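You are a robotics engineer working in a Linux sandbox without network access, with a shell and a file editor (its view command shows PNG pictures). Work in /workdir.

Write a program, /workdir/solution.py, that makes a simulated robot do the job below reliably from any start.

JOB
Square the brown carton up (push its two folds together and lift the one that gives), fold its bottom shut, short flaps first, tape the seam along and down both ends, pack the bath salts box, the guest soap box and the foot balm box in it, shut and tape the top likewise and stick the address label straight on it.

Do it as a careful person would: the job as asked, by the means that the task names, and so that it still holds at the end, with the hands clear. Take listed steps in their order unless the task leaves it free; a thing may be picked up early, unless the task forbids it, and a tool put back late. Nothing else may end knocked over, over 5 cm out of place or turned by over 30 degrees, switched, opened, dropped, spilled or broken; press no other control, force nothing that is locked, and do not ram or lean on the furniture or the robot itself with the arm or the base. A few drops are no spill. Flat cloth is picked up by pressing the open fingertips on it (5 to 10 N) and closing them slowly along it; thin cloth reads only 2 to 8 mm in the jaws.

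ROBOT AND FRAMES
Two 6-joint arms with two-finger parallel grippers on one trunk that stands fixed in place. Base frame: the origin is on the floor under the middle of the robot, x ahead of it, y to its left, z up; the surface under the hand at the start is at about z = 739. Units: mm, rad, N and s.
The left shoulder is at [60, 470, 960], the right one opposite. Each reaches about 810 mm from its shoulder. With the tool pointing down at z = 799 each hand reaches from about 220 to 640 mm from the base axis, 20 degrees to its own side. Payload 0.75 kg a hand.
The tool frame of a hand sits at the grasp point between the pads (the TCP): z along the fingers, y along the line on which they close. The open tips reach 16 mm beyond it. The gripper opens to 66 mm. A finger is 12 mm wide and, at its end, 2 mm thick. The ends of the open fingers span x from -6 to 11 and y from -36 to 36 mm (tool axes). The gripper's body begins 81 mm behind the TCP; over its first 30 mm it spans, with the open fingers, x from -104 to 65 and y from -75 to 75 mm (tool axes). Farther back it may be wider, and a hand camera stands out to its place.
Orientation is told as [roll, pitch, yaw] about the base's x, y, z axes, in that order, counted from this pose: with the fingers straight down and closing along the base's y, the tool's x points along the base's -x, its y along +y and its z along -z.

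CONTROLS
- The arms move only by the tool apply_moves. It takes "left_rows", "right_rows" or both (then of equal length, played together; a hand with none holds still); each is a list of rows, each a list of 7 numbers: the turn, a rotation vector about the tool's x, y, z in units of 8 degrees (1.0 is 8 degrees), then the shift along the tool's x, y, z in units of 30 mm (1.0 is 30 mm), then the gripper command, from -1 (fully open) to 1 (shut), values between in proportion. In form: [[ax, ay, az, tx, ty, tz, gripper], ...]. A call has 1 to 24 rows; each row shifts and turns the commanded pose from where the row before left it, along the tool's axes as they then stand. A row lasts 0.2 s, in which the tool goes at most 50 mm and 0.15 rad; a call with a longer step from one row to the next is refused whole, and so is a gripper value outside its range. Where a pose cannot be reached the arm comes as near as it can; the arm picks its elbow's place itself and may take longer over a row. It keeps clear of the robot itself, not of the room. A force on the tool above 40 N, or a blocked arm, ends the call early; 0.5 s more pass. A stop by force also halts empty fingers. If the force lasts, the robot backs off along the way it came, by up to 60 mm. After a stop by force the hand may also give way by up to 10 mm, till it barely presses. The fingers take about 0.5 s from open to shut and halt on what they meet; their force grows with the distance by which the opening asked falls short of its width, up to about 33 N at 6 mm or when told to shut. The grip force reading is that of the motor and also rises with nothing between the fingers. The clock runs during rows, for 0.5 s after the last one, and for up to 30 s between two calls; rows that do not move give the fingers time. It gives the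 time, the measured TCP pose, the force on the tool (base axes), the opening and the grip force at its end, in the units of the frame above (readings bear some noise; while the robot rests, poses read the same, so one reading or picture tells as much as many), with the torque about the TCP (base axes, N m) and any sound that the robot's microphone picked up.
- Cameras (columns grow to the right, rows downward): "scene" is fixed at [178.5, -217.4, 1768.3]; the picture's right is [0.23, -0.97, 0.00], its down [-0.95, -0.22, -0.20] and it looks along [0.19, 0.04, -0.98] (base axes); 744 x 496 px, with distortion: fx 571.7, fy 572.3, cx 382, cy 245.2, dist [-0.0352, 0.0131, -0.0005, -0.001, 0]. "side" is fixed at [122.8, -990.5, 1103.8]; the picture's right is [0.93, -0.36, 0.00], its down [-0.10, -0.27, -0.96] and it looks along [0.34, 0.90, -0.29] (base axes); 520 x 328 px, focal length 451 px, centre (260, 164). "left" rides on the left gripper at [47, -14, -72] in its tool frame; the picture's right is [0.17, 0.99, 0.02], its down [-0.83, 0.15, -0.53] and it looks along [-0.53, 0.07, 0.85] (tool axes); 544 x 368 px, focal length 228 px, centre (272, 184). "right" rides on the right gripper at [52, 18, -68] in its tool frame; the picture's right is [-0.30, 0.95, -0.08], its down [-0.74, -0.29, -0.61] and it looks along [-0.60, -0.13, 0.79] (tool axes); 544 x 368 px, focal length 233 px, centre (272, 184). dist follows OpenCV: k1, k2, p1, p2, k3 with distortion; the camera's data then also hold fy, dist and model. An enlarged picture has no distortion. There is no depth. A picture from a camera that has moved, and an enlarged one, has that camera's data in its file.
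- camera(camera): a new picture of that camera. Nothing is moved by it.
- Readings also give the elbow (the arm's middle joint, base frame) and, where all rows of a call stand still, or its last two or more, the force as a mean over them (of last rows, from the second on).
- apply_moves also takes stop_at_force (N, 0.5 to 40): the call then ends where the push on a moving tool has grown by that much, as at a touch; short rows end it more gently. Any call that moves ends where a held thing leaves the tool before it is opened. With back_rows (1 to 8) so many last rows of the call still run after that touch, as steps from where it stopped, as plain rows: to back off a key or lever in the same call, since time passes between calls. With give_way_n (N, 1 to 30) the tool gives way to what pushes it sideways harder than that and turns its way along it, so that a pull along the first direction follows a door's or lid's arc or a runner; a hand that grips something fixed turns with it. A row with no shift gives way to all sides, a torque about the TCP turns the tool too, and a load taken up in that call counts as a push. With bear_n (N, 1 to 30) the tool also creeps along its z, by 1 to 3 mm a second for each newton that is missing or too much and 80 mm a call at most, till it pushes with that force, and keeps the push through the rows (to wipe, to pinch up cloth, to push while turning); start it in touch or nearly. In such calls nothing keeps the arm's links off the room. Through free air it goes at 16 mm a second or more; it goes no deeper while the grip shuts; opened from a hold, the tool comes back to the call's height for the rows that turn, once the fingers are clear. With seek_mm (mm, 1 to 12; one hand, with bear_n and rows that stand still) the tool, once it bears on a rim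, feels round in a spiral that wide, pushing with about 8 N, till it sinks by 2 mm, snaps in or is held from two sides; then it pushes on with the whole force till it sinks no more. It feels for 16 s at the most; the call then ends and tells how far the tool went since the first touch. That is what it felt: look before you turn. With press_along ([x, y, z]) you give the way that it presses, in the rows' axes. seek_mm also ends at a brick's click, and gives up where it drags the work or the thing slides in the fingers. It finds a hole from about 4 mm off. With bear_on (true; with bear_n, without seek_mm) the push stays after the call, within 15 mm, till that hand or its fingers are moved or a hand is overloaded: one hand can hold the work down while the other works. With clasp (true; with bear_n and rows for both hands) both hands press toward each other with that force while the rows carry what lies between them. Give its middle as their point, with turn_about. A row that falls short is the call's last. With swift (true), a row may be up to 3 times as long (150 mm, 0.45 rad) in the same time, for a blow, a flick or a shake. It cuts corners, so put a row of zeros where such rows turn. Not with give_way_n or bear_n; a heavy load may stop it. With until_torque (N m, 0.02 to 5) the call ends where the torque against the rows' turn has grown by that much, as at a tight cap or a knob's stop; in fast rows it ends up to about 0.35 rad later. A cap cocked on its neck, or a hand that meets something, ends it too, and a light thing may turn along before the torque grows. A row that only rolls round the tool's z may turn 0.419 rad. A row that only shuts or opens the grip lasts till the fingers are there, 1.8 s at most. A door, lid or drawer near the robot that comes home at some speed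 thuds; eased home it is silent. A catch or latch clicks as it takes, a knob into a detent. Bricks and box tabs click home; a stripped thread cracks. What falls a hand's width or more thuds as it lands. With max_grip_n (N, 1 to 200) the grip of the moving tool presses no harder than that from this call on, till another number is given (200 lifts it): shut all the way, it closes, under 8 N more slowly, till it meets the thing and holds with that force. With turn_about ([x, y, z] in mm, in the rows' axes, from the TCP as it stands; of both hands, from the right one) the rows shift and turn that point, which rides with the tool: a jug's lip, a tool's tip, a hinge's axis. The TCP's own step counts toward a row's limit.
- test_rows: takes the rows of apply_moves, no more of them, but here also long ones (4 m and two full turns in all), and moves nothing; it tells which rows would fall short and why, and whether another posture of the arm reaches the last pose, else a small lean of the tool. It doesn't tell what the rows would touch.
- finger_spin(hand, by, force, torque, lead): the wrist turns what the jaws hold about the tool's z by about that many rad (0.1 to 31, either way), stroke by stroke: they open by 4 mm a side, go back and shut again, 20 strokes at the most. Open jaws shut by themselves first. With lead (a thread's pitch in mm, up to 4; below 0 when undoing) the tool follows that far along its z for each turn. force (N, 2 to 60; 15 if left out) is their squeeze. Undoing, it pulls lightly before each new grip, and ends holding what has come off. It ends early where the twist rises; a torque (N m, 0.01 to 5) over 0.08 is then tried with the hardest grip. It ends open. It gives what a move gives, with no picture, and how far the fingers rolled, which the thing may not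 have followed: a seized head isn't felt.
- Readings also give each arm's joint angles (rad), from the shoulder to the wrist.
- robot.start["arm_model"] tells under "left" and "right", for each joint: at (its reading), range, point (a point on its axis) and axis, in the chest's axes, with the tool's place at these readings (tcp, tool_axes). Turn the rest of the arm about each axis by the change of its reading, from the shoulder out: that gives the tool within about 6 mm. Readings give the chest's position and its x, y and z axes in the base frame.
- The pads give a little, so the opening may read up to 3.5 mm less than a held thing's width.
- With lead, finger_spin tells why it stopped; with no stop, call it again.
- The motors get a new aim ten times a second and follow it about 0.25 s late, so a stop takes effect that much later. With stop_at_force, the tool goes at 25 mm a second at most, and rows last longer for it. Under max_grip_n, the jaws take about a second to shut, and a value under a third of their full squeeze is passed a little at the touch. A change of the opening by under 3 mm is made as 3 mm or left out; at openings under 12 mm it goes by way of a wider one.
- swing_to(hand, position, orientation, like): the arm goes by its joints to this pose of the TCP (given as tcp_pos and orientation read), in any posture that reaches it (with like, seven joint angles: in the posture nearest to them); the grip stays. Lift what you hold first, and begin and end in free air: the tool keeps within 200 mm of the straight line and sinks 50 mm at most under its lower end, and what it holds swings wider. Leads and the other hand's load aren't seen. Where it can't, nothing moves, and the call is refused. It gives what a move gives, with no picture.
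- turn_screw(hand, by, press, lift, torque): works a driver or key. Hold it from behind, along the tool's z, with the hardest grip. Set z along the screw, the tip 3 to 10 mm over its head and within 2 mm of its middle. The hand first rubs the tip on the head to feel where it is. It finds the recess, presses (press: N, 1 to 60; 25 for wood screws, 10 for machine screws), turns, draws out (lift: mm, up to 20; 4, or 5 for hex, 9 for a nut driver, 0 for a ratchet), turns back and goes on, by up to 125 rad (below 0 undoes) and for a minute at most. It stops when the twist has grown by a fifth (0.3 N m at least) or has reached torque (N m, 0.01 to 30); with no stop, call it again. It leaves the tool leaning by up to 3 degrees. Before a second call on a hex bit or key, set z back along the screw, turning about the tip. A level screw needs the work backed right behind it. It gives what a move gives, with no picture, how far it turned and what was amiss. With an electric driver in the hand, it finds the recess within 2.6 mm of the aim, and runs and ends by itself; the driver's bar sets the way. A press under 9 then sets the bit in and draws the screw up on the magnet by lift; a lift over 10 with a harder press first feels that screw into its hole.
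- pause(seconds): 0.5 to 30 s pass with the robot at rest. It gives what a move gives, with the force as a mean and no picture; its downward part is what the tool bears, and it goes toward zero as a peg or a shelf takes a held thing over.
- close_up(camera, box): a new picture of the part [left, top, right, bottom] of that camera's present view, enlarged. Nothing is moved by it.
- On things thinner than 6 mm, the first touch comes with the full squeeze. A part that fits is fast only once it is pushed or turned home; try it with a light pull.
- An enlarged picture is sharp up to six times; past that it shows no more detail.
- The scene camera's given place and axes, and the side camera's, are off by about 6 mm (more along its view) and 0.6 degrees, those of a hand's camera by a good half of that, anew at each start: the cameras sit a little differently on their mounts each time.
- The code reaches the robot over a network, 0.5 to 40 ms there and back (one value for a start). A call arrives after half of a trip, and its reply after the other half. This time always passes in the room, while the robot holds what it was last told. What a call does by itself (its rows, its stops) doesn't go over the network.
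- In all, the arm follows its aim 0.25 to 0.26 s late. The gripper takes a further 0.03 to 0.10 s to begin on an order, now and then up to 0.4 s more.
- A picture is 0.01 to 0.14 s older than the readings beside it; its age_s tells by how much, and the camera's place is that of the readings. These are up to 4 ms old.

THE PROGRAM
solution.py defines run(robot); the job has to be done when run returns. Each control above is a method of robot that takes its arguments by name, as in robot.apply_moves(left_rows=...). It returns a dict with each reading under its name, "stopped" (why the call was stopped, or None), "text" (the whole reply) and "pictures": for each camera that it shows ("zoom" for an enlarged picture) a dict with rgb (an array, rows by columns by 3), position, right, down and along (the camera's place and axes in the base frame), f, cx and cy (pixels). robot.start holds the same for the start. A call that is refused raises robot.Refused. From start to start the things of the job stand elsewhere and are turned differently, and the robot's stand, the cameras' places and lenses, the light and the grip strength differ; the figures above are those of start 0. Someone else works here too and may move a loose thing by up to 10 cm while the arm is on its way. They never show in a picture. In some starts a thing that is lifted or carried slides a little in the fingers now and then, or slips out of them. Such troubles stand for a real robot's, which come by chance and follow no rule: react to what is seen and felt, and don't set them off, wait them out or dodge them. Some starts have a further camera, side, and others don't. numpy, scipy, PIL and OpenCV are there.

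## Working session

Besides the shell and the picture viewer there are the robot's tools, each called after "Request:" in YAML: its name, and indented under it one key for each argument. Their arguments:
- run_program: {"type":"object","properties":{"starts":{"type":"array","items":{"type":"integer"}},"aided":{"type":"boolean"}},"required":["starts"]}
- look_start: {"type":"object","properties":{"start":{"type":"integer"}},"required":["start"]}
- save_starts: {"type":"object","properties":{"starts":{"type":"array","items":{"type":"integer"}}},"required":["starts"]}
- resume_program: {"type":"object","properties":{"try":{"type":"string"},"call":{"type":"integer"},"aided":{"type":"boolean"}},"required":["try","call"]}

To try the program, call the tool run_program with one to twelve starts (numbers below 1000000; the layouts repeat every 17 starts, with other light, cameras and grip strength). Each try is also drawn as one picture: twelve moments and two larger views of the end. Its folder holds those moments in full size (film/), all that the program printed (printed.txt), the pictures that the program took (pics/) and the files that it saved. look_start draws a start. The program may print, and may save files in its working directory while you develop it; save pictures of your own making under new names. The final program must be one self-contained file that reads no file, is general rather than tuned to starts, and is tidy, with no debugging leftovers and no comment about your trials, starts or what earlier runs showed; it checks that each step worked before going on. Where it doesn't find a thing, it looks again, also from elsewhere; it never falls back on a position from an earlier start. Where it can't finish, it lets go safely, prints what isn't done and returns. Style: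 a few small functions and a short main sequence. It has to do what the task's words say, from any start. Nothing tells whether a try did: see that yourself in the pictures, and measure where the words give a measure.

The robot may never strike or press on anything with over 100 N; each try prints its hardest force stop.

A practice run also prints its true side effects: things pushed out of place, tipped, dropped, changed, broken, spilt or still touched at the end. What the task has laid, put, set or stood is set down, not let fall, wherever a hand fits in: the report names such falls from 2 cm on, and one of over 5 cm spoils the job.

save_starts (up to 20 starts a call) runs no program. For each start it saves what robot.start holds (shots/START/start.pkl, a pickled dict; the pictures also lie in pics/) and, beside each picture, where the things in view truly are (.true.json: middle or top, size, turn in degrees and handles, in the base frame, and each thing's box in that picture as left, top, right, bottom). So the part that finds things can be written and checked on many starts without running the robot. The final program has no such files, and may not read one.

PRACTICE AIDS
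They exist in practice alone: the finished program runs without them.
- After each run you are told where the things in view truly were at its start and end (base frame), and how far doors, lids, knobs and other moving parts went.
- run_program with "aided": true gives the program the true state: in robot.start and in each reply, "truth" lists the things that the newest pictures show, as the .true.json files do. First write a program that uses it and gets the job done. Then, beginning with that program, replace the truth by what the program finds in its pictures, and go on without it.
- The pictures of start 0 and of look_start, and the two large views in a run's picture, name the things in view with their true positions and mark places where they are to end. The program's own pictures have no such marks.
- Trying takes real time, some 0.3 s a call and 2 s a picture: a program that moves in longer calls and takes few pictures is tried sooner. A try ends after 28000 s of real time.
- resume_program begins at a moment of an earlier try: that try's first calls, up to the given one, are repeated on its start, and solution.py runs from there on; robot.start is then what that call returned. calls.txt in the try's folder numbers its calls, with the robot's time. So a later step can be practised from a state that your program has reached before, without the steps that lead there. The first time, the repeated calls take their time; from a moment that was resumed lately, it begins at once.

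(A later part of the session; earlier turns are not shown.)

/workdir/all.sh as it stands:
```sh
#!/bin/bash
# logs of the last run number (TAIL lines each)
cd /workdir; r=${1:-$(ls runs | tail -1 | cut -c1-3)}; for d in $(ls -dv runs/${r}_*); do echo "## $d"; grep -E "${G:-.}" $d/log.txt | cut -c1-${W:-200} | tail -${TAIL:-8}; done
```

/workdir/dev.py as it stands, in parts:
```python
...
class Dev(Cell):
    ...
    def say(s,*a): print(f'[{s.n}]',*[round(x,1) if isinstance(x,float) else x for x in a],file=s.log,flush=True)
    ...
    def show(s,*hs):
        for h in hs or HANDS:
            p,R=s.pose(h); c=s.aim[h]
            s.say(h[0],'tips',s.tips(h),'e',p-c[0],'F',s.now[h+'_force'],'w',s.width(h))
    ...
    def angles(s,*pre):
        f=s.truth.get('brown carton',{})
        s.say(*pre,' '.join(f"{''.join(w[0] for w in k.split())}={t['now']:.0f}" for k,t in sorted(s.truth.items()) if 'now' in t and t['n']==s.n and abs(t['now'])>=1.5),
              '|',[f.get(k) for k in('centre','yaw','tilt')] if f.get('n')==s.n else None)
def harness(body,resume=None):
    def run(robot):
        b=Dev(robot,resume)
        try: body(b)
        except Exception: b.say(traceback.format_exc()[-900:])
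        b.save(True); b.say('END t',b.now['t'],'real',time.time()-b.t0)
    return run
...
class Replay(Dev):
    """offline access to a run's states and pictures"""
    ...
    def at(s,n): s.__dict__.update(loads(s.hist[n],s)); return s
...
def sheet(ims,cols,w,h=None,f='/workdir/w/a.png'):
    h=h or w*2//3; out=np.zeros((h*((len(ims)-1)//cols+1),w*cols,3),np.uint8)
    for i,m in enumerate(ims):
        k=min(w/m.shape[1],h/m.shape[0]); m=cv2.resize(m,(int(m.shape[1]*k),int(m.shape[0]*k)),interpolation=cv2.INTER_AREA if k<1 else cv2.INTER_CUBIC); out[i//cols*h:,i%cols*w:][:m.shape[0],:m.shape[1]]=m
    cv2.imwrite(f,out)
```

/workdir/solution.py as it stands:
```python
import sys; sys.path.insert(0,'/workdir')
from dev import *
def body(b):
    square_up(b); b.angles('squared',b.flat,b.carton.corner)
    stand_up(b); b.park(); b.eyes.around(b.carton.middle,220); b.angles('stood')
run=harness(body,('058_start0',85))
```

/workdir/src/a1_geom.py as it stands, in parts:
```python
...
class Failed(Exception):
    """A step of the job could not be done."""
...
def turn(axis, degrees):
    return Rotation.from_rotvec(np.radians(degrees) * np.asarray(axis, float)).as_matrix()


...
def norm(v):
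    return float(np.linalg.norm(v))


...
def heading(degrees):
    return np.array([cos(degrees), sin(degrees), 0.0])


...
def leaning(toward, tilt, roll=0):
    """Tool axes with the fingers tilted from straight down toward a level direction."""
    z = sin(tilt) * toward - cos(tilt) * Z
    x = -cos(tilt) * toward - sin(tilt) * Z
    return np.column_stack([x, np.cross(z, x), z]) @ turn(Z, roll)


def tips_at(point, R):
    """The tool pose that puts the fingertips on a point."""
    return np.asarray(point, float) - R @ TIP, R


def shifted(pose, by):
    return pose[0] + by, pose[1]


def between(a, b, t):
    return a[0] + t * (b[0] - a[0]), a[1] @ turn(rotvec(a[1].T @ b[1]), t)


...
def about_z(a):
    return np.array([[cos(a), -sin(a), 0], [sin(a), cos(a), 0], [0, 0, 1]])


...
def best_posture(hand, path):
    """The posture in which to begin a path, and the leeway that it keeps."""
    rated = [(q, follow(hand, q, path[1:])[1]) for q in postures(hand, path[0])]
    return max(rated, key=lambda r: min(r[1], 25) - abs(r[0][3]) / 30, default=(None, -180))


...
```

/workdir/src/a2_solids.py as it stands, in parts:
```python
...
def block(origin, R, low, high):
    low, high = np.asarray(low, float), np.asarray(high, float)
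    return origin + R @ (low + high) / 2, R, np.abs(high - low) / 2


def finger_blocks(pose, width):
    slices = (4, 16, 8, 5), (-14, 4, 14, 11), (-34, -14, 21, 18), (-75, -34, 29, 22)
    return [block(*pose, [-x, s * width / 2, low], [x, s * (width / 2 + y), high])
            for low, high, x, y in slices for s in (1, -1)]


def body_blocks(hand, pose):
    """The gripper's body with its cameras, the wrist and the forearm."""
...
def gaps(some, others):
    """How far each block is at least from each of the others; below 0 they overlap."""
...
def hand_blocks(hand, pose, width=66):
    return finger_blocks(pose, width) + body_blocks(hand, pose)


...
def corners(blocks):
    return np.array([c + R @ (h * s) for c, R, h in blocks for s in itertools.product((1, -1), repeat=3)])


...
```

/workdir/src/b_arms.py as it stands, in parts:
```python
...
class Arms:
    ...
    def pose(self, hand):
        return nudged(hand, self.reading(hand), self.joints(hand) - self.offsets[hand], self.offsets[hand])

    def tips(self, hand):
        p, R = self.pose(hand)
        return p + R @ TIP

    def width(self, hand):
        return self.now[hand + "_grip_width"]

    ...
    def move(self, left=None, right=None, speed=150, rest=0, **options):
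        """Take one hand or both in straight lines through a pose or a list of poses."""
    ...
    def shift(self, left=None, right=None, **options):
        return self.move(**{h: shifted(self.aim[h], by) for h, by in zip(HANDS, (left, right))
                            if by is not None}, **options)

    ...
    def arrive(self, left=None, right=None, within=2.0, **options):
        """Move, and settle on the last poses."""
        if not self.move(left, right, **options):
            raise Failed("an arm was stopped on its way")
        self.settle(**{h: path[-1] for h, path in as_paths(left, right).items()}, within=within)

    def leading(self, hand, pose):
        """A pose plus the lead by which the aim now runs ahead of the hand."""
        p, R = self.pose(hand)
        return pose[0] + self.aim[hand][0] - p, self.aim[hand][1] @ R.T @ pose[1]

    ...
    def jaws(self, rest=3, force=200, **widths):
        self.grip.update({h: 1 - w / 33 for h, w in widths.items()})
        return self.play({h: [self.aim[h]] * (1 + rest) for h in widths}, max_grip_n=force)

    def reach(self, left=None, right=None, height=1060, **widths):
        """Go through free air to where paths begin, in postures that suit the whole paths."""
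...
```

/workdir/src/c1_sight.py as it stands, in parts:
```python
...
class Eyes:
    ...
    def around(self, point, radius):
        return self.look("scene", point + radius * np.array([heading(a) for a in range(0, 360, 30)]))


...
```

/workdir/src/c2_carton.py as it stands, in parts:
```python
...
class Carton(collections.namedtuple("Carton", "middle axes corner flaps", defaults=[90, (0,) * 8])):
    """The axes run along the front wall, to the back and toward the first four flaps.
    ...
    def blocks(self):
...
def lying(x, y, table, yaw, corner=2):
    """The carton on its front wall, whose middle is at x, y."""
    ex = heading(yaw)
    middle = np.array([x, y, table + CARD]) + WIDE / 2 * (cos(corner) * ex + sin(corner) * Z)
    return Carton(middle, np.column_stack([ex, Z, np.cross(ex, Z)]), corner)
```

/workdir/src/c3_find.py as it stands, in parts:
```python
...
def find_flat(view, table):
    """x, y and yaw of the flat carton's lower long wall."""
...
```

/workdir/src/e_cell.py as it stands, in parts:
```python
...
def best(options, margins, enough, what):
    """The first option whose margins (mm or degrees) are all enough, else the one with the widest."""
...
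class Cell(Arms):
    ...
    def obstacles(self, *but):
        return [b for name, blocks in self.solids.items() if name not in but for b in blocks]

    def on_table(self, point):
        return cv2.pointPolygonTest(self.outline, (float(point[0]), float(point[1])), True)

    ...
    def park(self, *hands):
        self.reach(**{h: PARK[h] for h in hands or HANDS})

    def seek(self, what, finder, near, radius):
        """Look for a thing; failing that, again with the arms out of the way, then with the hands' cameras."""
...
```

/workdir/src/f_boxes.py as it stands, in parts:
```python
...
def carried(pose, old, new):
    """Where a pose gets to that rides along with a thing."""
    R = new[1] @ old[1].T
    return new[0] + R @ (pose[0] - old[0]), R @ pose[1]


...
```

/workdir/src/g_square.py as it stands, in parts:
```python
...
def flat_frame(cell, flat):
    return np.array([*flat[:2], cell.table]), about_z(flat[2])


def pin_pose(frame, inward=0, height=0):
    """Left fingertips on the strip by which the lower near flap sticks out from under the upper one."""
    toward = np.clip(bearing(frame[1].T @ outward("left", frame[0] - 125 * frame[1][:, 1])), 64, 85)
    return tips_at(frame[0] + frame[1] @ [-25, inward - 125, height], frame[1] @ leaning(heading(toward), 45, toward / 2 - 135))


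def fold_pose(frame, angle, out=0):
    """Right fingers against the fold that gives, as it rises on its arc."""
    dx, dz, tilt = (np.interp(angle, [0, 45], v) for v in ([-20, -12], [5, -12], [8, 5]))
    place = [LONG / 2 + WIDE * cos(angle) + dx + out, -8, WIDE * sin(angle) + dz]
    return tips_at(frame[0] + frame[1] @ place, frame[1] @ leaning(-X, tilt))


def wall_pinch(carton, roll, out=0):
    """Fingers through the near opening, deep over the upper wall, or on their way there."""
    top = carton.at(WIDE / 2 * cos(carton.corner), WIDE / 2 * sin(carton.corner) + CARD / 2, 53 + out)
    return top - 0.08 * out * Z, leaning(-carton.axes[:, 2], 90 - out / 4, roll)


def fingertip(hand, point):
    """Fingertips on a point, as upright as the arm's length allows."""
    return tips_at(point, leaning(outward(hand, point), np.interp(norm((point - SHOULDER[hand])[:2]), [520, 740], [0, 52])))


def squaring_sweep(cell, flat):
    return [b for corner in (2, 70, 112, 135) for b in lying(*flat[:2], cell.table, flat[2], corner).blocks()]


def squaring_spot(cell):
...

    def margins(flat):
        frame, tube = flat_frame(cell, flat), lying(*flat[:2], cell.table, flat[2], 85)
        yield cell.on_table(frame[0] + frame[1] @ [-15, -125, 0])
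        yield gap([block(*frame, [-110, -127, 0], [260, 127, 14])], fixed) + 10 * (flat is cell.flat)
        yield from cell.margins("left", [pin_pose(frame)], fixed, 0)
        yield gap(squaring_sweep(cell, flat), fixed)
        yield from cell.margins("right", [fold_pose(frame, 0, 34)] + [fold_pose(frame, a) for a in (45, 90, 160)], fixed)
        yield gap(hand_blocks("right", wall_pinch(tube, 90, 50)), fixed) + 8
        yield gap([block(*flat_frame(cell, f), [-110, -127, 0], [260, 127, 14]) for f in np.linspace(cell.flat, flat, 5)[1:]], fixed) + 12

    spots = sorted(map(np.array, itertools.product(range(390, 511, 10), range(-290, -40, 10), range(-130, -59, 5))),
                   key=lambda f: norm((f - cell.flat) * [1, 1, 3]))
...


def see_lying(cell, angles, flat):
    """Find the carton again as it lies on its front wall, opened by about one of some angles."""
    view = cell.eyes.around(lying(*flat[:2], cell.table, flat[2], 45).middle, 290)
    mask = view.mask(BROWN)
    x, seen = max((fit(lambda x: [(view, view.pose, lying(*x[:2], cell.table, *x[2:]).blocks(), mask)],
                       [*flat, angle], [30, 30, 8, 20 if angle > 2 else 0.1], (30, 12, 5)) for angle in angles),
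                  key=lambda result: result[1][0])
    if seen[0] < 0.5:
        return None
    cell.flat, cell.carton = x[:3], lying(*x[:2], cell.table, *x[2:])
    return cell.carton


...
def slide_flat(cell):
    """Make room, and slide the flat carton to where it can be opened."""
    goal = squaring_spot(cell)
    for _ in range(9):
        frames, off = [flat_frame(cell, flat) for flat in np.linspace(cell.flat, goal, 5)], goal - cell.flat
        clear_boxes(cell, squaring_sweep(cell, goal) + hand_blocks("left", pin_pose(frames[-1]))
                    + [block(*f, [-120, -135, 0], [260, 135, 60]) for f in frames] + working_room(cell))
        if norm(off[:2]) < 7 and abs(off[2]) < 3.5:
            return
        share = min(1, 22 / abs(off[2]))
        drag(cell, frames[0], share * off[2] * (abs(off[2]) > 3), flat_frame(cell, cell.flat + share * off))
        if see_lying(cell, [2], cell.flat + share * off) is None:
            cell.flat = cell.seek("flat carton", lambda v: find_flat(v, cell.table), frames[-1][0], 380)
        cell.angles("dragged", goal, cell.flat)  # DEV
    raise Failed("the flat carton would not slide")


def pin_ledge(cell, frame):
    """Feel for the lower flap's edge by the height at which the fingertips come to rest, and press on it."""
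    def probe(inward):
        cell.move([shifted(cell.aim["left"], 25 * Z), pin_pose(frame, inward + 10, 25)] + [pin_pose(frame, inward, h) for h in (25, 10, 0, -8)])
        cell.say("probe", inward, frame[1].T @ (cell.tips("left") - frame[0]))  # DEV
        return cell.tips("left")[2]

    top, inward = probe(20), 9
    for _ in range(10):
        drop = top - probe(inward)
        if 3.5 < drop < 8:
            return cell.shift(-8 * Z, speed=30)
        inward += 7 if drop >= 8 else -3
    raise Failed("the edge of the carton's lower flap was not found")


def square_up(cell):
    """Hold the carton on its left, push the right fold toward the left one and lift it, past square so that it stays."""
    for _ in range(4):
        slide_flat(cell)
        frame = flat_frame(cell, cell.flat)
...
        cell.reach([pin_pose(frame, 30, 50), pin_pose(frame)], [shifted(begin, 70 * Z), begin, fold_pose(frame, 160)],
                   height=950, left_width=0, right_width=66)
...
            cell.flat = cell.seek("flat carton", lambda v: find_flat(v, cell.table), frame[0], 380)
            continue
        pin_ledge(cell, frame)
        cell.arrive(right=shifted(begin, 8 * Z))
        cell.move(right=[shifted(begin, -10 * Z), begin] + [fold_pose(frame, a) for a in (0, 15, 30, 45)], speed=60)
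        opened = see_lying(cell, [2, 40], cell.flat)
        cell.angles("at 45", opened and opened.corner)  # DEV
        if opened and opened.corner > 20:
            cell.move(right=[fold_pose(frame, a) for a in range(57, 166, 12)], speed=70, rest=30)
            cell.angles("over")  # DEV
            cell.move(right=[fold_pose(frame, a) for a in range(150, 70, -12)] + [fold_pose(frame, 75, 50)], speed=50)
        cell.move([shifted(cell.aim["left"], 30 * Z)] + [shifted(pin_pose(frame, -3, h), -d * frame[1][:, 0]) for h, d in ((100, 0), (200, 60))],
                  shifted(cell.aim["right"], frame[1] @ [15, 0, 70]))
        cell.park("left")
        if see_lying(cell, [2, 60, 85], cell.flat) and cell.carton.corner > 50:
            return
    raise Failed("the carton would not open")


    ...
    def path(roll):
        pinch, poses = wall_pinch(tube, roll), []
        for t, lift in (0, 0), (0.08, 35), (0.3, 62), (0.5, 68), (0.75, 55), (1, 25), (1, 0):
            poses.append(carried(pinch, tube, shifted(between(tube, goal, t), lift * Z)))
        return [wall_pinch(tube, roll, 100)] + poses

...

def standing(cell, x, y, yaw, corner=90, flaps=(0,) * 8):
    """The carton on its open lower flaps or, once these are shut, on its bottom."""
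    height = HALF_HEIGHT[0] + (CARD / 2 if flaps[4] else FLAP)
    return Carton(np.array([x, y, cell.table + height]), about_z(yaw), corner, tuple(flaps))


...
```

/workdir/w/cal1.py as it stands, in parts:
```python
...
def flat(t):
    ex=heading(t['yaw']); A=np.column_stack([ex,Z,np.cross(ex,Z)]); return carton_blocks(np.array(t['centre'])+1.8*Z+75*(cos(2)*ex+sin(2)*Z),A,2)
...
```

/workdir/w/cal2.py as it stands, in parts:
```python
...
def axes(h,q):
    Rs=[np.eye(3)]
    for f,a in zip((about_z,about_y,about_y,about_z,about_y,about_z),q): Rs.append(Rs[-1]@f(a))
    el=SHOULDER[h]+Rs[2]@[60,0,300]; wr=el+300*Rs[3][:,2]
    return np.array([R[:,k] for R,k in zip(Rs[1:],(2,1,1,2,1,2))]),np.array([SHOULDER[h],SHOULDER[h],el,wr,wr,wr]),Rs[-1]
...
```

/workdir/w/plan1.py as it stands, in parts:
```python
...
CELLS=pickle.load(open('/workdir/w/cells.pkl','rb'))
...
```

```bash
cd /workdir && TAIL=50 W=330 ./all.sh
```

```text
## runs/060_start0
[98] dragged [ 420 -220 -110] [ 395.8 -238.4  -65.9] bw=178 lw=2 | [[396.0, -237.0, 741.0], -66.0, 0]
[113] dragged [ 420 -220 -110] [ 402.9 -235.3  -79.8] bw=178 lw=2 | [[404.0, -234.0, 741.0], -80.0, 0]
[129] dragged [ 420 -220 -110] [ 418.4 -229.4  -96.1] bw=178 lw=2 | [[420.0, -227.0, 741.0], -97.0, 0]
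[145] dragged [ 420 -220 -110] [ 424.3 -222.5 -107.6] bw=178 lw=2 | [[426.0, -220.0, 741.0], -108.0, 0]
[151] probe 20 [-21.6 -98.8   9.7]
[152] probe 9 [ -24.5 -107.1    9.8]
[153] probe 6 [ -24.  -111.9    9.8]
[154] probe 3 [ -24.2 -114.8    9.7]
[155] probe 0 [ -24.6 -117.6    9.7]
[156] probe -3 [ -24.6 -121.1    9.6]
[157] probe -6 [ -24.  -125.     9.8]
[158] probe -9 [ -24.  -127.     9.8]
[159] probe -12 [ -23.1 -130.7    9.7]
[160] probe -15 [ -22.7 -133.5    9.6]
[161] probe -18 [ -23.1 -136.5    9.6]
[161] Traceback (most recent call last):
  File "/workdir/dev.py", line 62, in run
    try: body(b)
         ~~~~^^^
  File "solution.py", line 4, in body
    square_up(b); b.angles('squared',b.flat,b.carton.corner)
    ~~~~~~~~~^^^
  File "/workdir/src/g_square.py", line 127, in square_up
    pin_ledge(cell, frame)
    ~~~~~~~~~^^^^^^^^^^^^^
  File "/workdir/src/g_square.py", line 113, in pin_ledge
    raise Failed("the edge of the carton's lower flap was not found")
dev.Failed: the edge of the carton's lower flap was not found
[161] END t 257.6 real 105.4
```

```bash
cd /workdir && python3 - <<'E'
s=open('src/g_square.py').read()
a=s.index('def pin_ledge'); b=s.index('def square_up')
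s=s[:a]+'''def pin_ledge(cell):
    """Press on the lower flap's edge; the height at which the fingertips come to rest tells whether they have hit it."""
    inward = 1.5
    for _ in range(8):
        before = cell.flat
        if see_lying(cell, [2], before) is None or norm(cell.flat - before) > 15:
            return False
        frame = flat_frame(cell, cell.flat)
        cell.arrive(pin_pose(frame, inward, 18), within=1.2, rest=1)
        cell.move([cell.leading("left", pin_pose(frame, inward, h)) for h in (0, -5)], speed=30, rest=1)
        height = cell.tips("left")[2] - cell.table
        cell.say("probe", inward, frame[1].T @ (cell.tips("left") - frame[0]), cell.flat)  # DEV
        if 1.7 < height < 6.5:
            return cell.shift(-12 * Z, speed=30)
        inward += 2.5 if height <= 1.7 else -2
        cell.shift(30 * Z, speed=60)
    return False


'''+s[b:]
s=s.replace('''        if see_lying(cell, [2], cell.flat) is None or norm(cell.flat[:2] - frame[0][:2]) > 10:
            cell.flat = cell.seek("flat carton", lambda v: find_flat(v, cell.table), frame[0], 380)
            continue
        pin_ledge(cell, frame)
''','''        if not pin_ledge(cell):
            cell.flat = cell.seek("flat carton", lambda v: find_flat(v, cell.table), frame[0], 380)
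            continue
        frame = flat_frame(cell, cell.flat)
''')
s=s.replace("np.linspace(cell.flat, flat, 5)[1:]], fixed) + 12","np.linspace(cell.flat, flat, 7)[1:]], fixed) + 6")
open('src/g_square.py','w').write(s)
E
sed -i "s/('058_start0',85)/('060_start0',145)/" solution.py
```

```text
(no output)
```

Request:
resume_program:
  try: "060_start0"
  call: 145
  aided: true

```text
start 0: the program ran to its end; ended at 311 s after 55 calls; force stops 0; side effects: none; picture: runs/061_start0/film.png
truly, at the start (base frame, mm): brown carton middle [380.0, -240.0, 741.0], turned -55.0 degrees; bath salts box middle [356.0, 133.0, 757.0], turned 112.0 degrees; brown carton inside top [344.0, -265.0, 817.0], turned -55.0 degrees; guest soap box middle [286.0, -2.0, 753.0], turned -20.0 degrees; foot balm box middle [250.0, 121.0, 755.0], turned -87.0 degrees; address label middle [499.0, 56.0, 814.0], turned -52.0 degrees; brown carton back bottom flap middle [393.0, -413.0, 750.0], turned to 0.0 degrees (shut 90.0, open 0.0); label feeder middle [519.0, 72.0, 776.0], turned -52.0 degrees; brown carton back wall middle [466.0, -363.0, 750.0], turned to 178.0 degrees (shut 90.0, open 0.0); brown carton right bottom flap middle [416.0, -440.0, 743.0], turned to -0.0 degrees (shut 90.0, open 0.0); brown carton front bottom flap middle [307.0, -290.0, 741.0], turned to 0.0 degrees (shut 90.0, open 0.0); brown carton left bottom flap middle [290.0, -259.0, 747.0], turned to 0.0 degrees (shut 90.0, open 0.0); brown carton left top flap middle [430.0, -162.0, 747.0], turned to 0.0 degrees (shut 90.0, open 0.0); brown carton left wall middle [360.0, -211.0, 747.0], turned to 2.0 degrees (shut 90.0, open 0.0); brown carton back top flap middle [539.0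, -312.0, 750.0], turned to 0.0 degrees (shut 90.0, open 0.0); brown carton front top flap middle [453.0, -189.0, 741.0], turned to 0.0 degrees (shut 90.0, open 0.0)
truly, at the end (base frame, mm): brown carton middle [537.0, 13.0, 741.0], turned -113.0 degrees; bath salts box middle [356.0, 133.0, 757.0], turned 112.0 degrees; brown carton inside top [496.0, 31.0, 817.0], turned -113.0 degrees; guest soap box middle [379.0, 299.0, 753.0], turned 180.0 degrees; foot balm box middle [250.0, 121.0, 755.0], turned -87.0 degrees; address label middle [535.0, 161.0, 814.0], turned -21.0 degrees; brown carton right wall middle [467.0, -154.0, 765.0], turned to 18.8 degrees (shut 90.0, open 0.0); brown carton right bottom flap middle [388.0, -121.0, 765.0], turned to 0.6 degrees (shut 90.0, open 0.0); brown carton back wall middle [482.0, -118.0, 793.0], turned to 161.2 degrees (shut 90.0, open 0.0); brown carton back bottom flap middle [400.0, -83.0, 792.0], turned to 0.5 degrees (shut 90.0, open 0.0); brown carton back top flap middle [564.0, -152.0, 793.0], turned to -0.0 degrees (shut 90.0, open 0.0); red tape gun middle [455.0, -587.0, 768.0], turned 3.0 degrees; brown carton front bottom flap middle [455.0, 48.0, 741.0], turned to -0.0 degrees (shut 90.0, open 0.0); brown carton front top flap middle [619.0, -21.0, 741.0], turned to 0.2 degrees (shut 90.0, open 0.0); carton leaflet middle [775.0, -248.0, 871.0], turned -82.0 degrees; brown carton left wall middle [552.0, 50.0, 769.0], turned to 18.8 degrees (shut 90.0, open 0.0)
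truly, parts that move: brown carton back bottom flap turns from 90 (shut) to 0 (open) degrees: 0 at the start, 0 to 1 on the way, 0.5 at the end; brown carton back wall turns from 90 (shut) to 0 (open) degrees: 178 at the start, 128 to 178 on the way, 161.2 at the end; brown carton right bottom flap turns from 90 (shut) to 0 (open) degrees: -0 at the start, -0 to 0.9 on the way, 0.6 at the end; brown carton front bottom flap turns from 90 (shut) to 0 (open) degrees: 0 at the start, -4.2 to 1.3 on the way, -0 at the end; brown carton left bottom flap turns from 90 (shut) to 0 (open) degrees: 0 at the start, -0.1 to 9.6 on the way, 1.1 at the end; brown carton left top flap turns from 90 (shut) to 0 (open) degrees: 0 at the start, 0 to 0 on the way, 0 at the end; brown carton left wall turns from 90 (shut) to 0 (open) degrees: 2 at the start, 2 to 52 on the way, 18.8 at the end; brown carton back top flap turns from 90 (shut) to 0 (open) degrees: 0 at the start, 0 to 0 on the way, -0 at the end
```

```bash
cd /workdir && TAIL=50 W=330 ./all.sh
```

```text
## runs/061_start0
[163] dragged [ 410 -220 -115] [ 410.9 -218.  -113. ] bw=178 lw=2 | [[412.0, -216.0, 741.0], -113.0, 0]
[164] STOP ["left hand out of reach, approached as far as the arm can: row 21 (row 21: the arm can't take that pose from this posture; short by 11.0 mm and 0.14 rad)"]
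[174] probe 1.5 [ -24.2 -122.     4.2] [ 409.2 -217.3 -112.9]
[178] at 45 36.1 bw=143 lw=37 | [[425.0, -201.0, 742.0], -112.0, 1]
[179] STOP ['stopped in row 15 (right hand): the arm was blocked (hand on something outside); the commanded pose is now the measured one']
[179] over bw=128 fbf=-4 ftf=2 lbf=10 lw=52 | [[456.0, -146.0, 743.0], -102.0, 2]
[183] STOP ['left hand out of reach, approached as far as the arm can: row 9 (row 9: joint 4 at its end (1 is at the shoulder); short by 38.0 mm and 0.087 rad)']
[200] dragged [ 420 -210 -110] [ 480.6 -133.9   69.1] bw=161 lw=19 rw=19 | [[537.0, 13.0, 741.0], -113.0, 0]
[200] le "solution.py", line 4, in body
    square_up(b); b.angles('squared',b.flat,b.carton.corner)
    ~~~~~~~~~^^^
  File "/workdir/src/g_square.py", line 122, in square_up
    slide_flat(cell)
    ~~~~~~~~~~^^^^^^
  File "/workdir/src/g_square.py", line 93, in slide_flat
    drag(cell, frames[0], share * off[2] * (abs(off[2]) > 3), flat_frame(cell, cell.flat + share * off))
    ~~~~^^^^^^^^^^^^^^^^^^^^^^^^^^^^^^^^^^^^^^^^^^^^^^^^^^^^^^^^^^^^^^^^^^^^^^^^^^^^^^^^^^^^^^^^^^^^^^^^
  File "/workdir/src/g_square.py", line 74, in drag
    cell.reach(**{h: [shifted(p[0], 40 * Z), *p] for h, p in paths.items()}, height=900, left_width=0, right_width=0)
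    ~~~~~~~~~~^^^^^^^^^^^^^^^^^^^^^^^^^^^^^^^^^^^^^^^^^^^^^^^^^^^^^^^^^^^^^^^^^^^^^^^^^^^^^^^^^^^^^^^^^^^^^^^^^^^^^^^
  File "/workdir/src/b_arms.py", line 129, in reach
    raise Failed("a place is out of reach")
dev.Failed: a place is out of reach
[200] END t 310.8 real 80.5
```

```bash
cd /workdir && cat > w/v.py <<'E'
"""usage: v.py rundir n1 n2 ... : show saved pictures (no args: list)"""
import sys; sys.path[:0]=['/workdir']
from dev import *
r=Replay(sys.argv[1]); ns=[int(a) for a in sys.argv[2:]]
if not ns: print(r.pics); sys.exit()
ims=[]
for n in ns:
    n=r.pics[n] if n<0 else n
    im=pickle.load(open(f'{r.d}/p{n:04d}.pkl','rb'))['rgb'][...,::-1].copy(); cv2.putText(im,str(n),(5,25),0,0.9,(0,0,255),2); ims.append(im)
W=int(os.environ.get('W',440)); sheet(ims,min(len(ims),int(os.environ.get('C',3))),W,int(W*max(i.shape[0]/i.shape[1] for i in ims)))
E
python3 w/v.py 061_start0; python3 - <<'E'
import sys; sys.path[:0]=['/workdir']
from dev import *
r=Replay('061_start0')
for n in range(173,182):
    r.at(n); print(n,[ (r.tips(h).round(1),(r.pose(h)[0]-r.aim[h][0]).round(1),r.now[h+'_force']) for h in HANDS])
E
python3 w/v.py 061_start0 -4 -3 -2
```

```text
[163, 168, 178, 187, 199, 200]
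173 [(array([ 304.6, -146.1,  756.2]), array([ -3.6,   6.9, -17.9]), [-0.6, 1.9, 0.3]), (array([ 295.1, -467.4,  812.8]), array([-1.2, -0.3, -2.6]), [2.4, 0.0, -1.8])]
174 [(array([ 306.2, -147.5,  744.7]), array([-2.7,  5.7, -8.9]), [-2.5, 4.8, 4.6]), (array([ 295.1, -467.4,  812.8]), array([-1.2, -0.3, -2.6]), [2.4, 0.5, -2.8])]
175 [(array([ 308. , -153. ,  744.3]), array([-0.9,  0.4,  2.5]), [-2.5, 6.9, 11.5]), (array([ 295.1, -467.4,  812.8]), array([-1.2, -0.3, -2.6]), [2.7, -0.3, -2.4])]
176 [(array([ 308.1, -153.3,  744.2]), array([-0.8,  0.1,  2.4]), [-2.7, 7.7, 11.9]), (array([ 296.1, -466.7,  752.8]), array([-0.2,  0.4, -0.7]), [1.0, -1.3, 2.5])]
177 [(array([ 315.8, -151. ,  744.4]), array([6.7, 2.4, 2.6]), [-0.1, 6.5, 9.4]), (array([ 316.6, -413.5,  827.9]), array([ -5.3, -11.1,  -6.7]), [-1.0, -6.9, -2.1])]
178 [(array([ 315.8, -151. ,  744.4]), array([6.7, 2.4, 2.6]), [-0.1, 6.5, 9.4]), (array([ 316.6, -413.5,  827.9]), array([ -5.3, -11.1,  -6.7]), [-1.0, -6.9, -2.1])]
179 [(array([ 339. , -141.3,  746.2]), array([0., 0., 0.]), [0.1, -2.0, 2.1]), (array([ 393.6, -348.9,  867.8]), array([0., 0., 0.]), [0.3, -2.1, -0.6])]
180 [(array([ 337.2, -141.5,  745.4]), array([-1.7, -0.2, -0.8]), [0.9, -1.8, -0.4]), (array([ 402.9, -209.1,  834.8]), array([  9.2, 138.5, -32.9]), [4.9, 4.3, -2.5])]
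181 [(array([ 337.2, -141.5,  745.4]), array([-1.7, -0.2, -0.8]), [0.7, -1.9, -0.7]), (array([ 328.6, -381.9,  872.5]), array([-0.4,  4.3, -0.8]), [5.3, 1.5, 0.1])]
```

View /workdir/w/a.png

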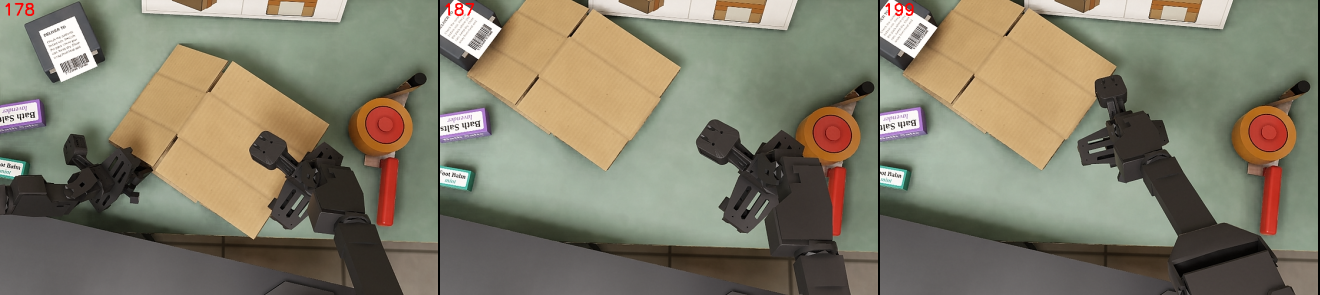

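```bash
cd /workdir && python3 - <<'E'
s=open('src/g_square.py').read()
a=s.index('def pin_pose'); b=s.index('def fold_pose')
s=s[:a]+'''def pin_pose(frame, inward=0, height=0):
    """Left fingertips on the strip by which the lower near flap sticks out from under the upper one."""
    point = frame[0] + frame[1] @ [-25, inward - 125, height]
    lean = np.interp(norm((frame[0] - 125 * frame[1][:, 1] - SHOULDER["left"])[:2]), [640, 740], [20, 38])
    return tips_at(point, frame[1] @ turn(X, 28) @ turn(Y, -lean) @ DOWN)


'''+s[b:]
a=s.index('def wall_pinch'); b=s.index('def fingertip(')
s=s[:a]+s[b:]
s=s.replace("for corner in (2, 70, 112, 135)","for corner in (2, 50)")
a=s.index('    def margins(flat):'); b=s.index('def see_lying')
s=s[:a]+'''    def margins(flat):
        frame = flat_frame(cell, flat)
        yield cell.on_table(frame[0] + frame[1] @ [-25, -125, 0])
        yield gap([block(*frame, [-110, -127, 0], [260, 127, 14])], fixed) + 10 * (flat is cell.flat)
        yield gap(hand_blocks("left", pin_pose(frame), 0), TRUNK) - 14
        yield from cell.margins("left", [pin_pose(frame)], fixed, 0)
        yield from cell.margins("right", [fold_pose(frame, 0, 34), fold_pose(frame, 50)], fixed)
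        yield gap([block(*flat_frame(cell, f), [-110, -127, 0], [260, 127, 14]) for f in np.linspace(cell.flat, flat, 7)[1:]], fixed) + 6
        yield gap(hand_blocks("right", hook_pose(lying(*flat[:2], cell.table, flat[2], 20), 90, 60)), fixed)

    spots = sorted(map(np.array, itertools.product(range(390, 511, 10), range(-290, -40, 10), range(-130, -54, 5))),
                   key=lambda f: norm((f - cell.flat) * [1, 1, 4]))
    return best([cell.flat] + spots, margins, 10, "open the carton")


'''+s[b:]
a=s.index('def square_up'); b=s.index('def standing')
s=s[:a]+'''def lift_fold(cell):
    """Hold the carton on its left, push the right fold toward the left one and lift it."""
    for _ in range(4):
        slide_flat(cell)
        frame = flat_frame(cell, cell.flat)
        begin = fold_pose(frame, 0, 34)
        cell.reach([pin_pose(frame, 15, 50), pin_pose(frame)], [shifted(begin, 70 * Z), begin, fold_pose(frame, 55)],
                   height=950, left_width=0, right_width=66)
        if pin_ledge(cell):
            frame = flat_frame(cell, cell.flat)
            cell.arrive(right=shifted(begin, 8 * Z))
            if cell.move(right=[shifted(begin, -6 * Z), begin] + [fold_pose(frame, a) for a in (0, 15, 30, 45, 62)], speed=60, rest=30):
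                cell.angles("held"); cell.show()  # DEV
                cell.move(right=[fold_pose(frame, a) for a in (45, 30)], speed=50)
            cell.shift(frame[1] @ [-20, -12, 70], frame[1] @ [40, 0, 70], speed=70)
        cell.park("left")
        if see_lying(cell, [2, 15, 30], cell.flat) is None:
            cell.flat = cell.seek("flat carton", lambda v: find_flat(v, cell.table), frame[0], 380)
        elif cell.carton.corner > 12:
            return
    raise Failed("the carton would not open")


def hook_pose(tube, roll, out=0):
    """Open fingers that slope down over and under the upper near flap of the lying tube."""
    edge = tube.at(WIDE / 2 * cos(tube.corner) - 25, WIDE / 2 * sin(tube.corner), HALF_HEIGHT[0] + FLAP + out)
    R = leaning(-tube.axes[:, 2], 55)
    depth = min(60, (WIDE * sin(tube.corner) - 14) / cos(55))
    return tips_at(edge + R @ [-29, 0, depth], R @ turn(Z, roll))


def stand_up(cell, goal):
    """Take the tube by its upper near flap and bring it into a pose."""
    tube = cell.carton
    far_edge, tipping = tube.at(0, -WIDE / 2 * sin(tube.corner), -HALF_HEIGHT[0] - FLAP), turn(tube.axes[:, 0], -35)
    raised = carried(tube, (far_edge, np.eye(3)), (far_edge, tipping))

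    def path(roll):
        hook = hook_pose(tube, roll)
        edge = tube.at(WIDE / 2 * cos(tube.corner) - 25, WIDE / 2 * sin(tube.corner) + CARD / 2, HALF_HEIGHT[0] + FLAP)
        pinch = far_edge + tipping @ (edge - far_edge) + hook[1][:, 2] * (hook[1][:, 2] @ (hook[0] - edge)), hook[1]
        return [hook_pose(tube, roll, 60), hook, pinch] + [carried(pinch, raised, shifted(between(raised, goal, t), lift * Z))
                                                           for t, lift in ((0.1, 40), (0.5, 40), (1, 0))]

    way = best(map(path, (90, -90)), lambda p: cell.margins("right", p, cell.obstacles()), 20, "stand the carton up")
    cell.reach(right=[shifted(way[0], 80 * Z + 20 * X)] + way, right_width=66)
    cell.arrive(right=way[0])
    cell.move(right=cell.leading("right", way[1]), speed=80)
    cell.angles("hooked"); cell.show("right")  # DEV
    cell.arrive(right=way[2], speed=80)
    cell.jaws(right=0)
    cell.angles("pinched", cell.width("right"))  # DEV
    cell.arrive(right=way[3:], speed=120, within=3)
    cell.carton = goal


def push_square(cell):
    """Push the left fold on toward the right one, past square so that it stays square."""
    tube = cell.carton
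    hinge = tube.at(WIDE / 2 * cos(tube.corner) - LONG / 2, WIDE / 2 * sin(tube.corner), 28)

    def push(angle, out=CARD):
        return tips_at(hinge + about_z(tube.yaw + angle) @ [-112, out, 0],
                       leaning(heading(tube.yaw + np.interp(angle, [20, 66, 160], [-20, 5, 38])), 65))

    path = [push(tube.corner + 10, 70), push(tube.corner - 15, 10)][1:] + [push(a) for a in np.linspace(tube.corner, 156, 9)]
    cell.say(best_posture("left", path))  # DEV
    cell.reach([shifted(path[0], -70 * heading(tube.yaw - 20))] + path, left_width=0)
    cell.move(path, speed=90, rest=30)
    cell.angles("over"); cell.show()  # DEV
    cell.move([push(a) for a in (140, 120, 100, 80)] + [push(80, 60)], speed=70)


def square_up(cell):
    lift_fold(cell)
    cell.angles("lifted", cell.flat, cell.carton.corner)  # DEV
    corner = cell.carton.corner
    back = np.array([445, -150, cell.table + 212])
    stand_up(cell, Carton(back - WIDE / 2 * heading(corner - 70), about_z(-70), corner))
    cell.angles("hanging")  # DEV
    push_square(cell)
    cell.park("left")


'''+s[b:]
open('src/g_square.py','w').write(s)
E
cat > solution.py <<'E'
import sys; sys.path.insert(0,'/workdir')
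from dev import *
def body(b):
    square_up(b); b.eyes.around(b.carton.middle,260); b.angles('squared')
run=harness(body,('060_start0',145))
E
python3 w/plan1.py | cut -c1-60
```

```text
0 [ 380. -240.  -55.] [ 450 -180  -80] 10@3 0.4s gun [ 458. 
1 [ 407. -114.  -80.] [ 450 -110  -80] 11@9 0.1s gun [ 477. 
2 [ 388. -163. -116.] [ 500 -140 -105] 10@3 4.7s gun [ 371. 
3 [ 444. -147.  -68.] [ 460 -130  -70] 10@3 0.1s gun [ 576. 
4 [ 484.9 -166.8 -125. ] [ 480 -160 -100] 10@8 1.5s gun [ 43
5 [ 502. -165.  -89.] [ 502. -165.  -89.] 12@3 0.0s gun [ 49
6 [ 452.2 -113.6 -101. ] [ 460 -110  -95] 10@9 0.1s gun [ 51
7 [ 434. -194.  -83.] [ 460 -120  -75] 8@8 5.1s gun [ 568. -
8 [495. -66. -76.] [510 -50 -75] 12@6 0.1s gun [ 737. -369.]
9 [ 496. -114. -115.] [ 500 -100 -100] 10@6 0.4s gun [ 404. 
10 [ 427. -240.  -96.] [ 510 -200 -100] 10@3 1.7s gun [ 428.
11 [ 336. -249. -101.] [ 490 -240 -105] 3@1 3.1s gun [ 354. 
12 [442. -58. -80.] [470 -50 -95] -0@8 3.7s gun [ 572. -415.
13 [ 388. -121.  -95.] [ 460 -110  -85] 11@9 1.1s gun [ 508.
14 [ 497.8 -252.  -115. ] [ 470 -200  -90] 10@3 2.3s gun [ 5
15 [ 371. -198. -101.] [ 490 -140  -95] 11@1 4.0s gun [ 394.
16 [389. -88. -74.] [ 450 -110  -75] 10@1 0.2s gun [ 466. -5
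```

```bash
cd /workdir && cat > w/t.py <<'E'
import sys; sys.path[:0]=['/workdir','/workdir/w']
from plan1 import *
c=CELLS[0]
for f in([420,-110,-80],[420,-200,-80],[420,-200,-100],[420,-250,-100],[420,-250,-115],[420,-110,-115]):
    fr=flat_frame(c,f); print(f,round(gap(hand_blocks("right", hook_pose(lying(*f[:2], c.table, f[2], 20), 90, 60)), TRUNK)),round(gap(hand_blocks("right", hook_pose(lying(*f[:2], c.table, f[2], 20), -90, 60)), TRUNK)))
    for t,lean in(28,20),(28,30),(28,40),(35,30),(40,22),(22,46):
        p=tips_at(fr[0]+fr[1]@[-25,-125,0],fr[1]@turn(X,t)@turn(Y,-lean)@DOWN); hb=hand_blocks('left',p,0)
        print('   ',t,lean,*best_posture('left',[p])[:1],round(gap(hb,TRUNK)),round(corners(hb[8:12])[:,2].min()-c.table),round(gap(hb[8:12],[b for a in(30,40,50,60) for b in lying(*f[:2],c.table,f[2],a).blocks()])))
E
python3 w/t.py
```

```text
[420, -110, -80] -1 -1
    28 20 [-76.5  56.3  65.4  39.3  41.5 -17.6] -2 34 -21
    28 30 [-75.4  52.1  77.6  55.7  26.2 -33.7] -4 22 -8
    28 40 [-73.9  50.3  86.5 -83.8 -16.9 107. ] -4 7 4
    35 30 [-77.6  53.5  77.5  67.8  30.9 -43.1] -12 12 -3
    40 22 [-80.1  58.   67.6  58.9  44.1 -32.6] -21 10 3
    22 46 [-71.   49.5  90.3 -42.4 -12.4  64. ] 3 1 6
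[420, -200, -80] -1 -1
    28 20 None -2 34 -21
    28 30 [-77.6  73.   33.6  33.3  44.5  -8. ] -4 22 -8
    28 40 [-76.5  65.5  53.   49.   25.  -24.6] -4 7 4
    35 30 [-79.5  74.5  32.8  43.   46.2 -13.1] -12 12 -3
    40 22 None -21 10 3
    22 46 [-74.1  63.   59.8  53.2  13.3 -32.2] 3 1 6
[420, -200, -100] -33 -32
    28 20 [-73.5  61.   55.6  25.1  34.8  14.5] 10 34 -21
    28 30 [-71.1  57.   67.1  22.3  17.5  17.5] 15 22 -8
    28 40 [-68.4  55.6  74.5 -34.8   3.   75.9] 22 7 4
    35 30 [-73.   56.9  70.1  52.9  15.7 -10.2] 8 12 -3
    40 22 [-76.3  59.7  63.9  55.8  28.6 -12.1] -1 10 3
    22 46 [-65.4  56.2  74.9  89.7 -11.2 -50.7] 33 1 6
[420, -250, -100] -33 -32
    28 20 None 10 34 -21
    28 30 [-72.7  68.4  43.   15.3  30.   24.3] 15 22 -8
    28 40 [-70.3  64.6  54.9  -1.5  13.   41.3] 22 7 4
    35 30 [-74.4  67.3  47.8  32.8  25.4  10.3] 8 12 -3
    40 22 [-77.5  72.8  36.3  40.1  39.2   6.1] -1 10 3
    22 46 [-67.5  64.8  56.1 -44.3  13.8  81. ] 33 1 6
[420, -250, -115] -50 -48
    28 20 [-69.6  65.1  46.9   6.7  34.4  46.1] 36 34 -21
    28 30 [-66.5  62.1  56.2 -15.7  22.7  68.5] 44 22 -8
    28 40 [-63.4  61.8  61.  -54.5  20.1 107.9] 53 7 4
    35 30 [-67.9  60.5  62.3  -7.4  12.5  63.3] 29 12 -3
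    40 22 [-71.5  61.3  60.5  35.7  17.4  21.2] 9 10 3
    22 46 [-60.6  64.2  57.2 -63.1  29.1 113. ] 71 1 6
[420, -110, -115] -50 -48
    28 20 [-63.3  42.2  95.7   2.    8.1  54.8] 36 34 -21
    28 30 [-59.1  42.5  99.3  86.5 -10.7 -26.8] 44 22 -8
    28 40 [-54.9  44.4 100.7  70.9 -23.6  -7.7] 53 7 4
    35 30 [-60.6  42.5 103.1  34.1 -12.   27.7] 29 12 -3
    40 22 [-65.4  42.5 103.1 -30.2 -11.6  89.8] 9 10 3
    22 46 [-51.6  46.6  97.4  82.4 -32.1 -20.3] 71 1 6
```

```bash
cd /workdir && python3 - <<'E'
s=open('src/g_square.py').read()
a=s.index('def pin_pose'); b=s.index('def fold_pose')
s=s[:a]+'''def pin_pose(frame, axes, inward=0, height=0):
    """Left fingertips on the strip by which the lower near flap sticks out from under the upper one."""
    return tips_at(frame[0] + frame[1] @ [-32, inward - 125, height], frame[1] @ axes)


def pin_axes(cell, frame):
    """The room that the left hand has for that at best, and how it then leans."""
    def room(axes):
        pose = pin_pose(frame, axes)
        return min(gap(hand_blocks("left", pose, 0), TRUNK) - 12, *cell.margins("left", [pose], cell.obstacles(*BOXES), 0))

    leans = (turn(X, a) @ turn(Y, -b) @ DOWN for a, b in ((28, 30), (28, 18), (28, 38), (38, 24)))
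    return max(((room(axes), axes) for axes in leans), key=lambda r: r[0])


'''+s[b:]
s=s.replace('''        yield gap(hand_blocks("left", pin_pose(frame), 0), TRUNK) - 14
        yield from cell.margins("left", [pin_pose(frame)], fixed, 0)
''','''        yield pin_axes(cell, frame)[0]
''')
s=s.replace('pin_pose(frames[-1]))','pin_pose(frames[-1], pin_axes(cell, frames[-1])[1]))')
s=s.replace('def pin_ledge(cell):','def pin_ledge(cell, axes):').replace('pin_pose(frame, inward,','pin_pose(frame, axes, inward,').replace('inward = 1.5','inward = 0.5')
s=s.replace("        begin = fold_pose(frame, 0, 34)\n","        begin, axes = fold_pose(frame, 0, 34), pin_axes(cell, frame)[1]\n").replace("[pin_pose(frame, 15, 50), pin_pose(frame)]","[pin_pose(frame, axes, 15, 50), pin_pose(frame, axes)]").replace("if pin_ledge(cell):","if pin_ledge(cell, axes):")
s=s.replace("HALF_HEIGHT[0] + FLAP + out)","HALF_HEIGHT[0] + FLAP)").replace("leaning(-tube.axes[:, 2], 55)","leaning(-tube.axes[:, 2], 45)").replace("/ cos(55))","/ cos(45))").replace("[-29, 0, depth]","[27, 0, depth - out]").replace("tube.axes[:, 0], -35)","tube.axes[:, 0], -45)").replace("(0, 15, 30, 45, 62)","(0, 15, 30, 45, 56)")
open('src/g_square.py','w').write(s)
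E
python3 w/plan1.py | cut -c1-60; python3 - <<'E'
import sys; sys.path[:0]=['/workdir','/workdir/w']
from plan1 import *
t=lying(450,-150,740,-90,20); h=hook_pose(t,90); print(h[0],h[1],gaps(finger_blocks(h,66),t.blocks()).min(1),gaps(body_blocks('right',h),t.blocks()).min(1))
E
```

```text
0 [ 380. -240.  -55.] [ 460 -170  -75] 11@2 1.9s gun [ 458. 
1 [ 407. -114.  -80.] [ 450 -110  -80] 11@7 0.7s gun [ 477. 
2 [ 388. -163. -116.] [ 500 -150 -105] 13@4 9.1s gun [ 371. 
3 [ 444. -147.  -68.] [ 460 -130  -70] 11@2 0.1s gun [ 576. 
4 [ 484.9 -166.8 -125. ] [ 480 -170  -90] 11@6 3.5s gun [ 43
5 [ 502. -165.  -89.] [ 502. -165.  -89.] 14@2 0.0s gun [ 49
6 [ 452.2 -113.6 -101. ] [ 490 -110 -100] 10@7 0.7s gun [ 51
7 [ 434. -194.  -83.] [ 450 -120  -75] 8@6 11.8s gun [ 568. 
8 [495. -66. -76.] [510 -50 -75] 12@4 0.2s gun [ 737. -369.]
9 [ 496. -114. -115.] [ 510  -90 -115] 11@7 0.3s gun [ 404. 
10 [ 427. -240.  -96.] [ 490 -210 -100] 10@7 2.8s gun [ 428.
11 [ 336. -249. -101.] [ 510 -250 -115] 4@7 6.3s gun [ 354. 
12 [442. -58. -80.] [470 -50 -95] -0@6 6.6s gun [ 572. -415.
13 [ 388. -121.  -95.] [ 460 -110  -85] 10@7 3.5s gun [ 508.
14 [ 497.8 -252.  -115. ] [ 490 -190 -100] 10@6 3.1s gun [ 5
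15 [ 371. -198. -101.] [ 490 -200 -100] 10@7 7.1s gun [ 394.
16 [389. -88. -74.] [ 450 -110  -75] 10@1 1.1s gun [ 466. -5
[ 329.8 -268.5  749.8] [[-0.   0.7  0.7]
 [ 1.   0.   0. ]
 [-0.   0.7 -0.7]] [ 11.5  21.2   4.1  21.2 -15.   26.3  -1.3  40.5] [37.7 55.7 26.7 85.7 94.9]
```

```bash
cd /workdir && sed -i 's/\[27, 0, depth - out\]/[-27, 0, depth - out]/' src/g_square.py && python3 - <<'E'
import sys; sys.path[:0]=['/workdir','/workdir/w']
from plan1 import *
t=lying(450,-150,740,-90,20); h=hook_pose(t,90); print(h[0],gaps(finger_blocks(h,66),t.blocks()).min(1),gaps(body_blocks('right',h),t.blocks()).min(1))
E
python3 w/plan1.py | cut -c1-60
```

```text
[ 368.  -268.5  788. ] [ 1.5  0.2 10.   2.2 22.7  6.2 36.9  6. ] [ 37.7  55.7  26.7  85.7 131.1]
0 [ 380. -240.  -55.] [ 460 -170  -75] 11@2 1.8s gun [ 458. 
1 [ 407. -114.  -80.] [ 450 -110  -80] 14@2 0.6s gun [ 477. 
2 [ 388. -163. -116.] [ 470 -140 -110] 11@6 3.0s gun [ 371. 
3 [ 444. -147.  -68.] [ 460 -130  -70] 11@2 0.1s gun [ 576. 
4 [ 484.9 -166.8 -125. ] [ 470 -150 -120] 10@6 0.1s gun [ 43
5 [ 502. -165.  -89.] [ 502. -165.  -89.] 14@2 0.0s gun [ 49
6 [ 452.2 -113.6 -101. ] [ 452.2 -113.6 -101. ] 12@0 0.0s gu
7 [ 434. -194.  -83.] [ 450 -120  -75] 8@6 11.7s gun [ 568. 
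8 [495. -66. -76.] [510 -50 -75] 12@4 0.2s gun [ 737. -369.]
9 [ 496. -114. -115.] [ 510  -90 -115] 15@2 0.3s gun [ 404. 
10 [ 427. -240.  -96.] [ 450 -210  -95] 12@2 0.5s gun [ 428.
11 [ 336. -249. -101.] [ 470 -240 -110] 10@2 2.2s gun [ 354.
12 [442. -58. -80.] [ 460  -50 -105] 6@6 4.8s gun [ 572. -41
13 [ 388. -121.  -95.] [450 -90 -95] 12@4 1.2s gun [ 508. -4
14 [ 497.8 -252.  -115. ] [ 480 -230 -115] 11@2 0.2s gun [ 5
15 [ 371. -198. -101.] [ 450 -200  -95] 14@2 2.2s gun [ 394.
16 [389. -88. -74.] [ 450 -110  -75] 10@1 1.0s gun [ 466. -5
```

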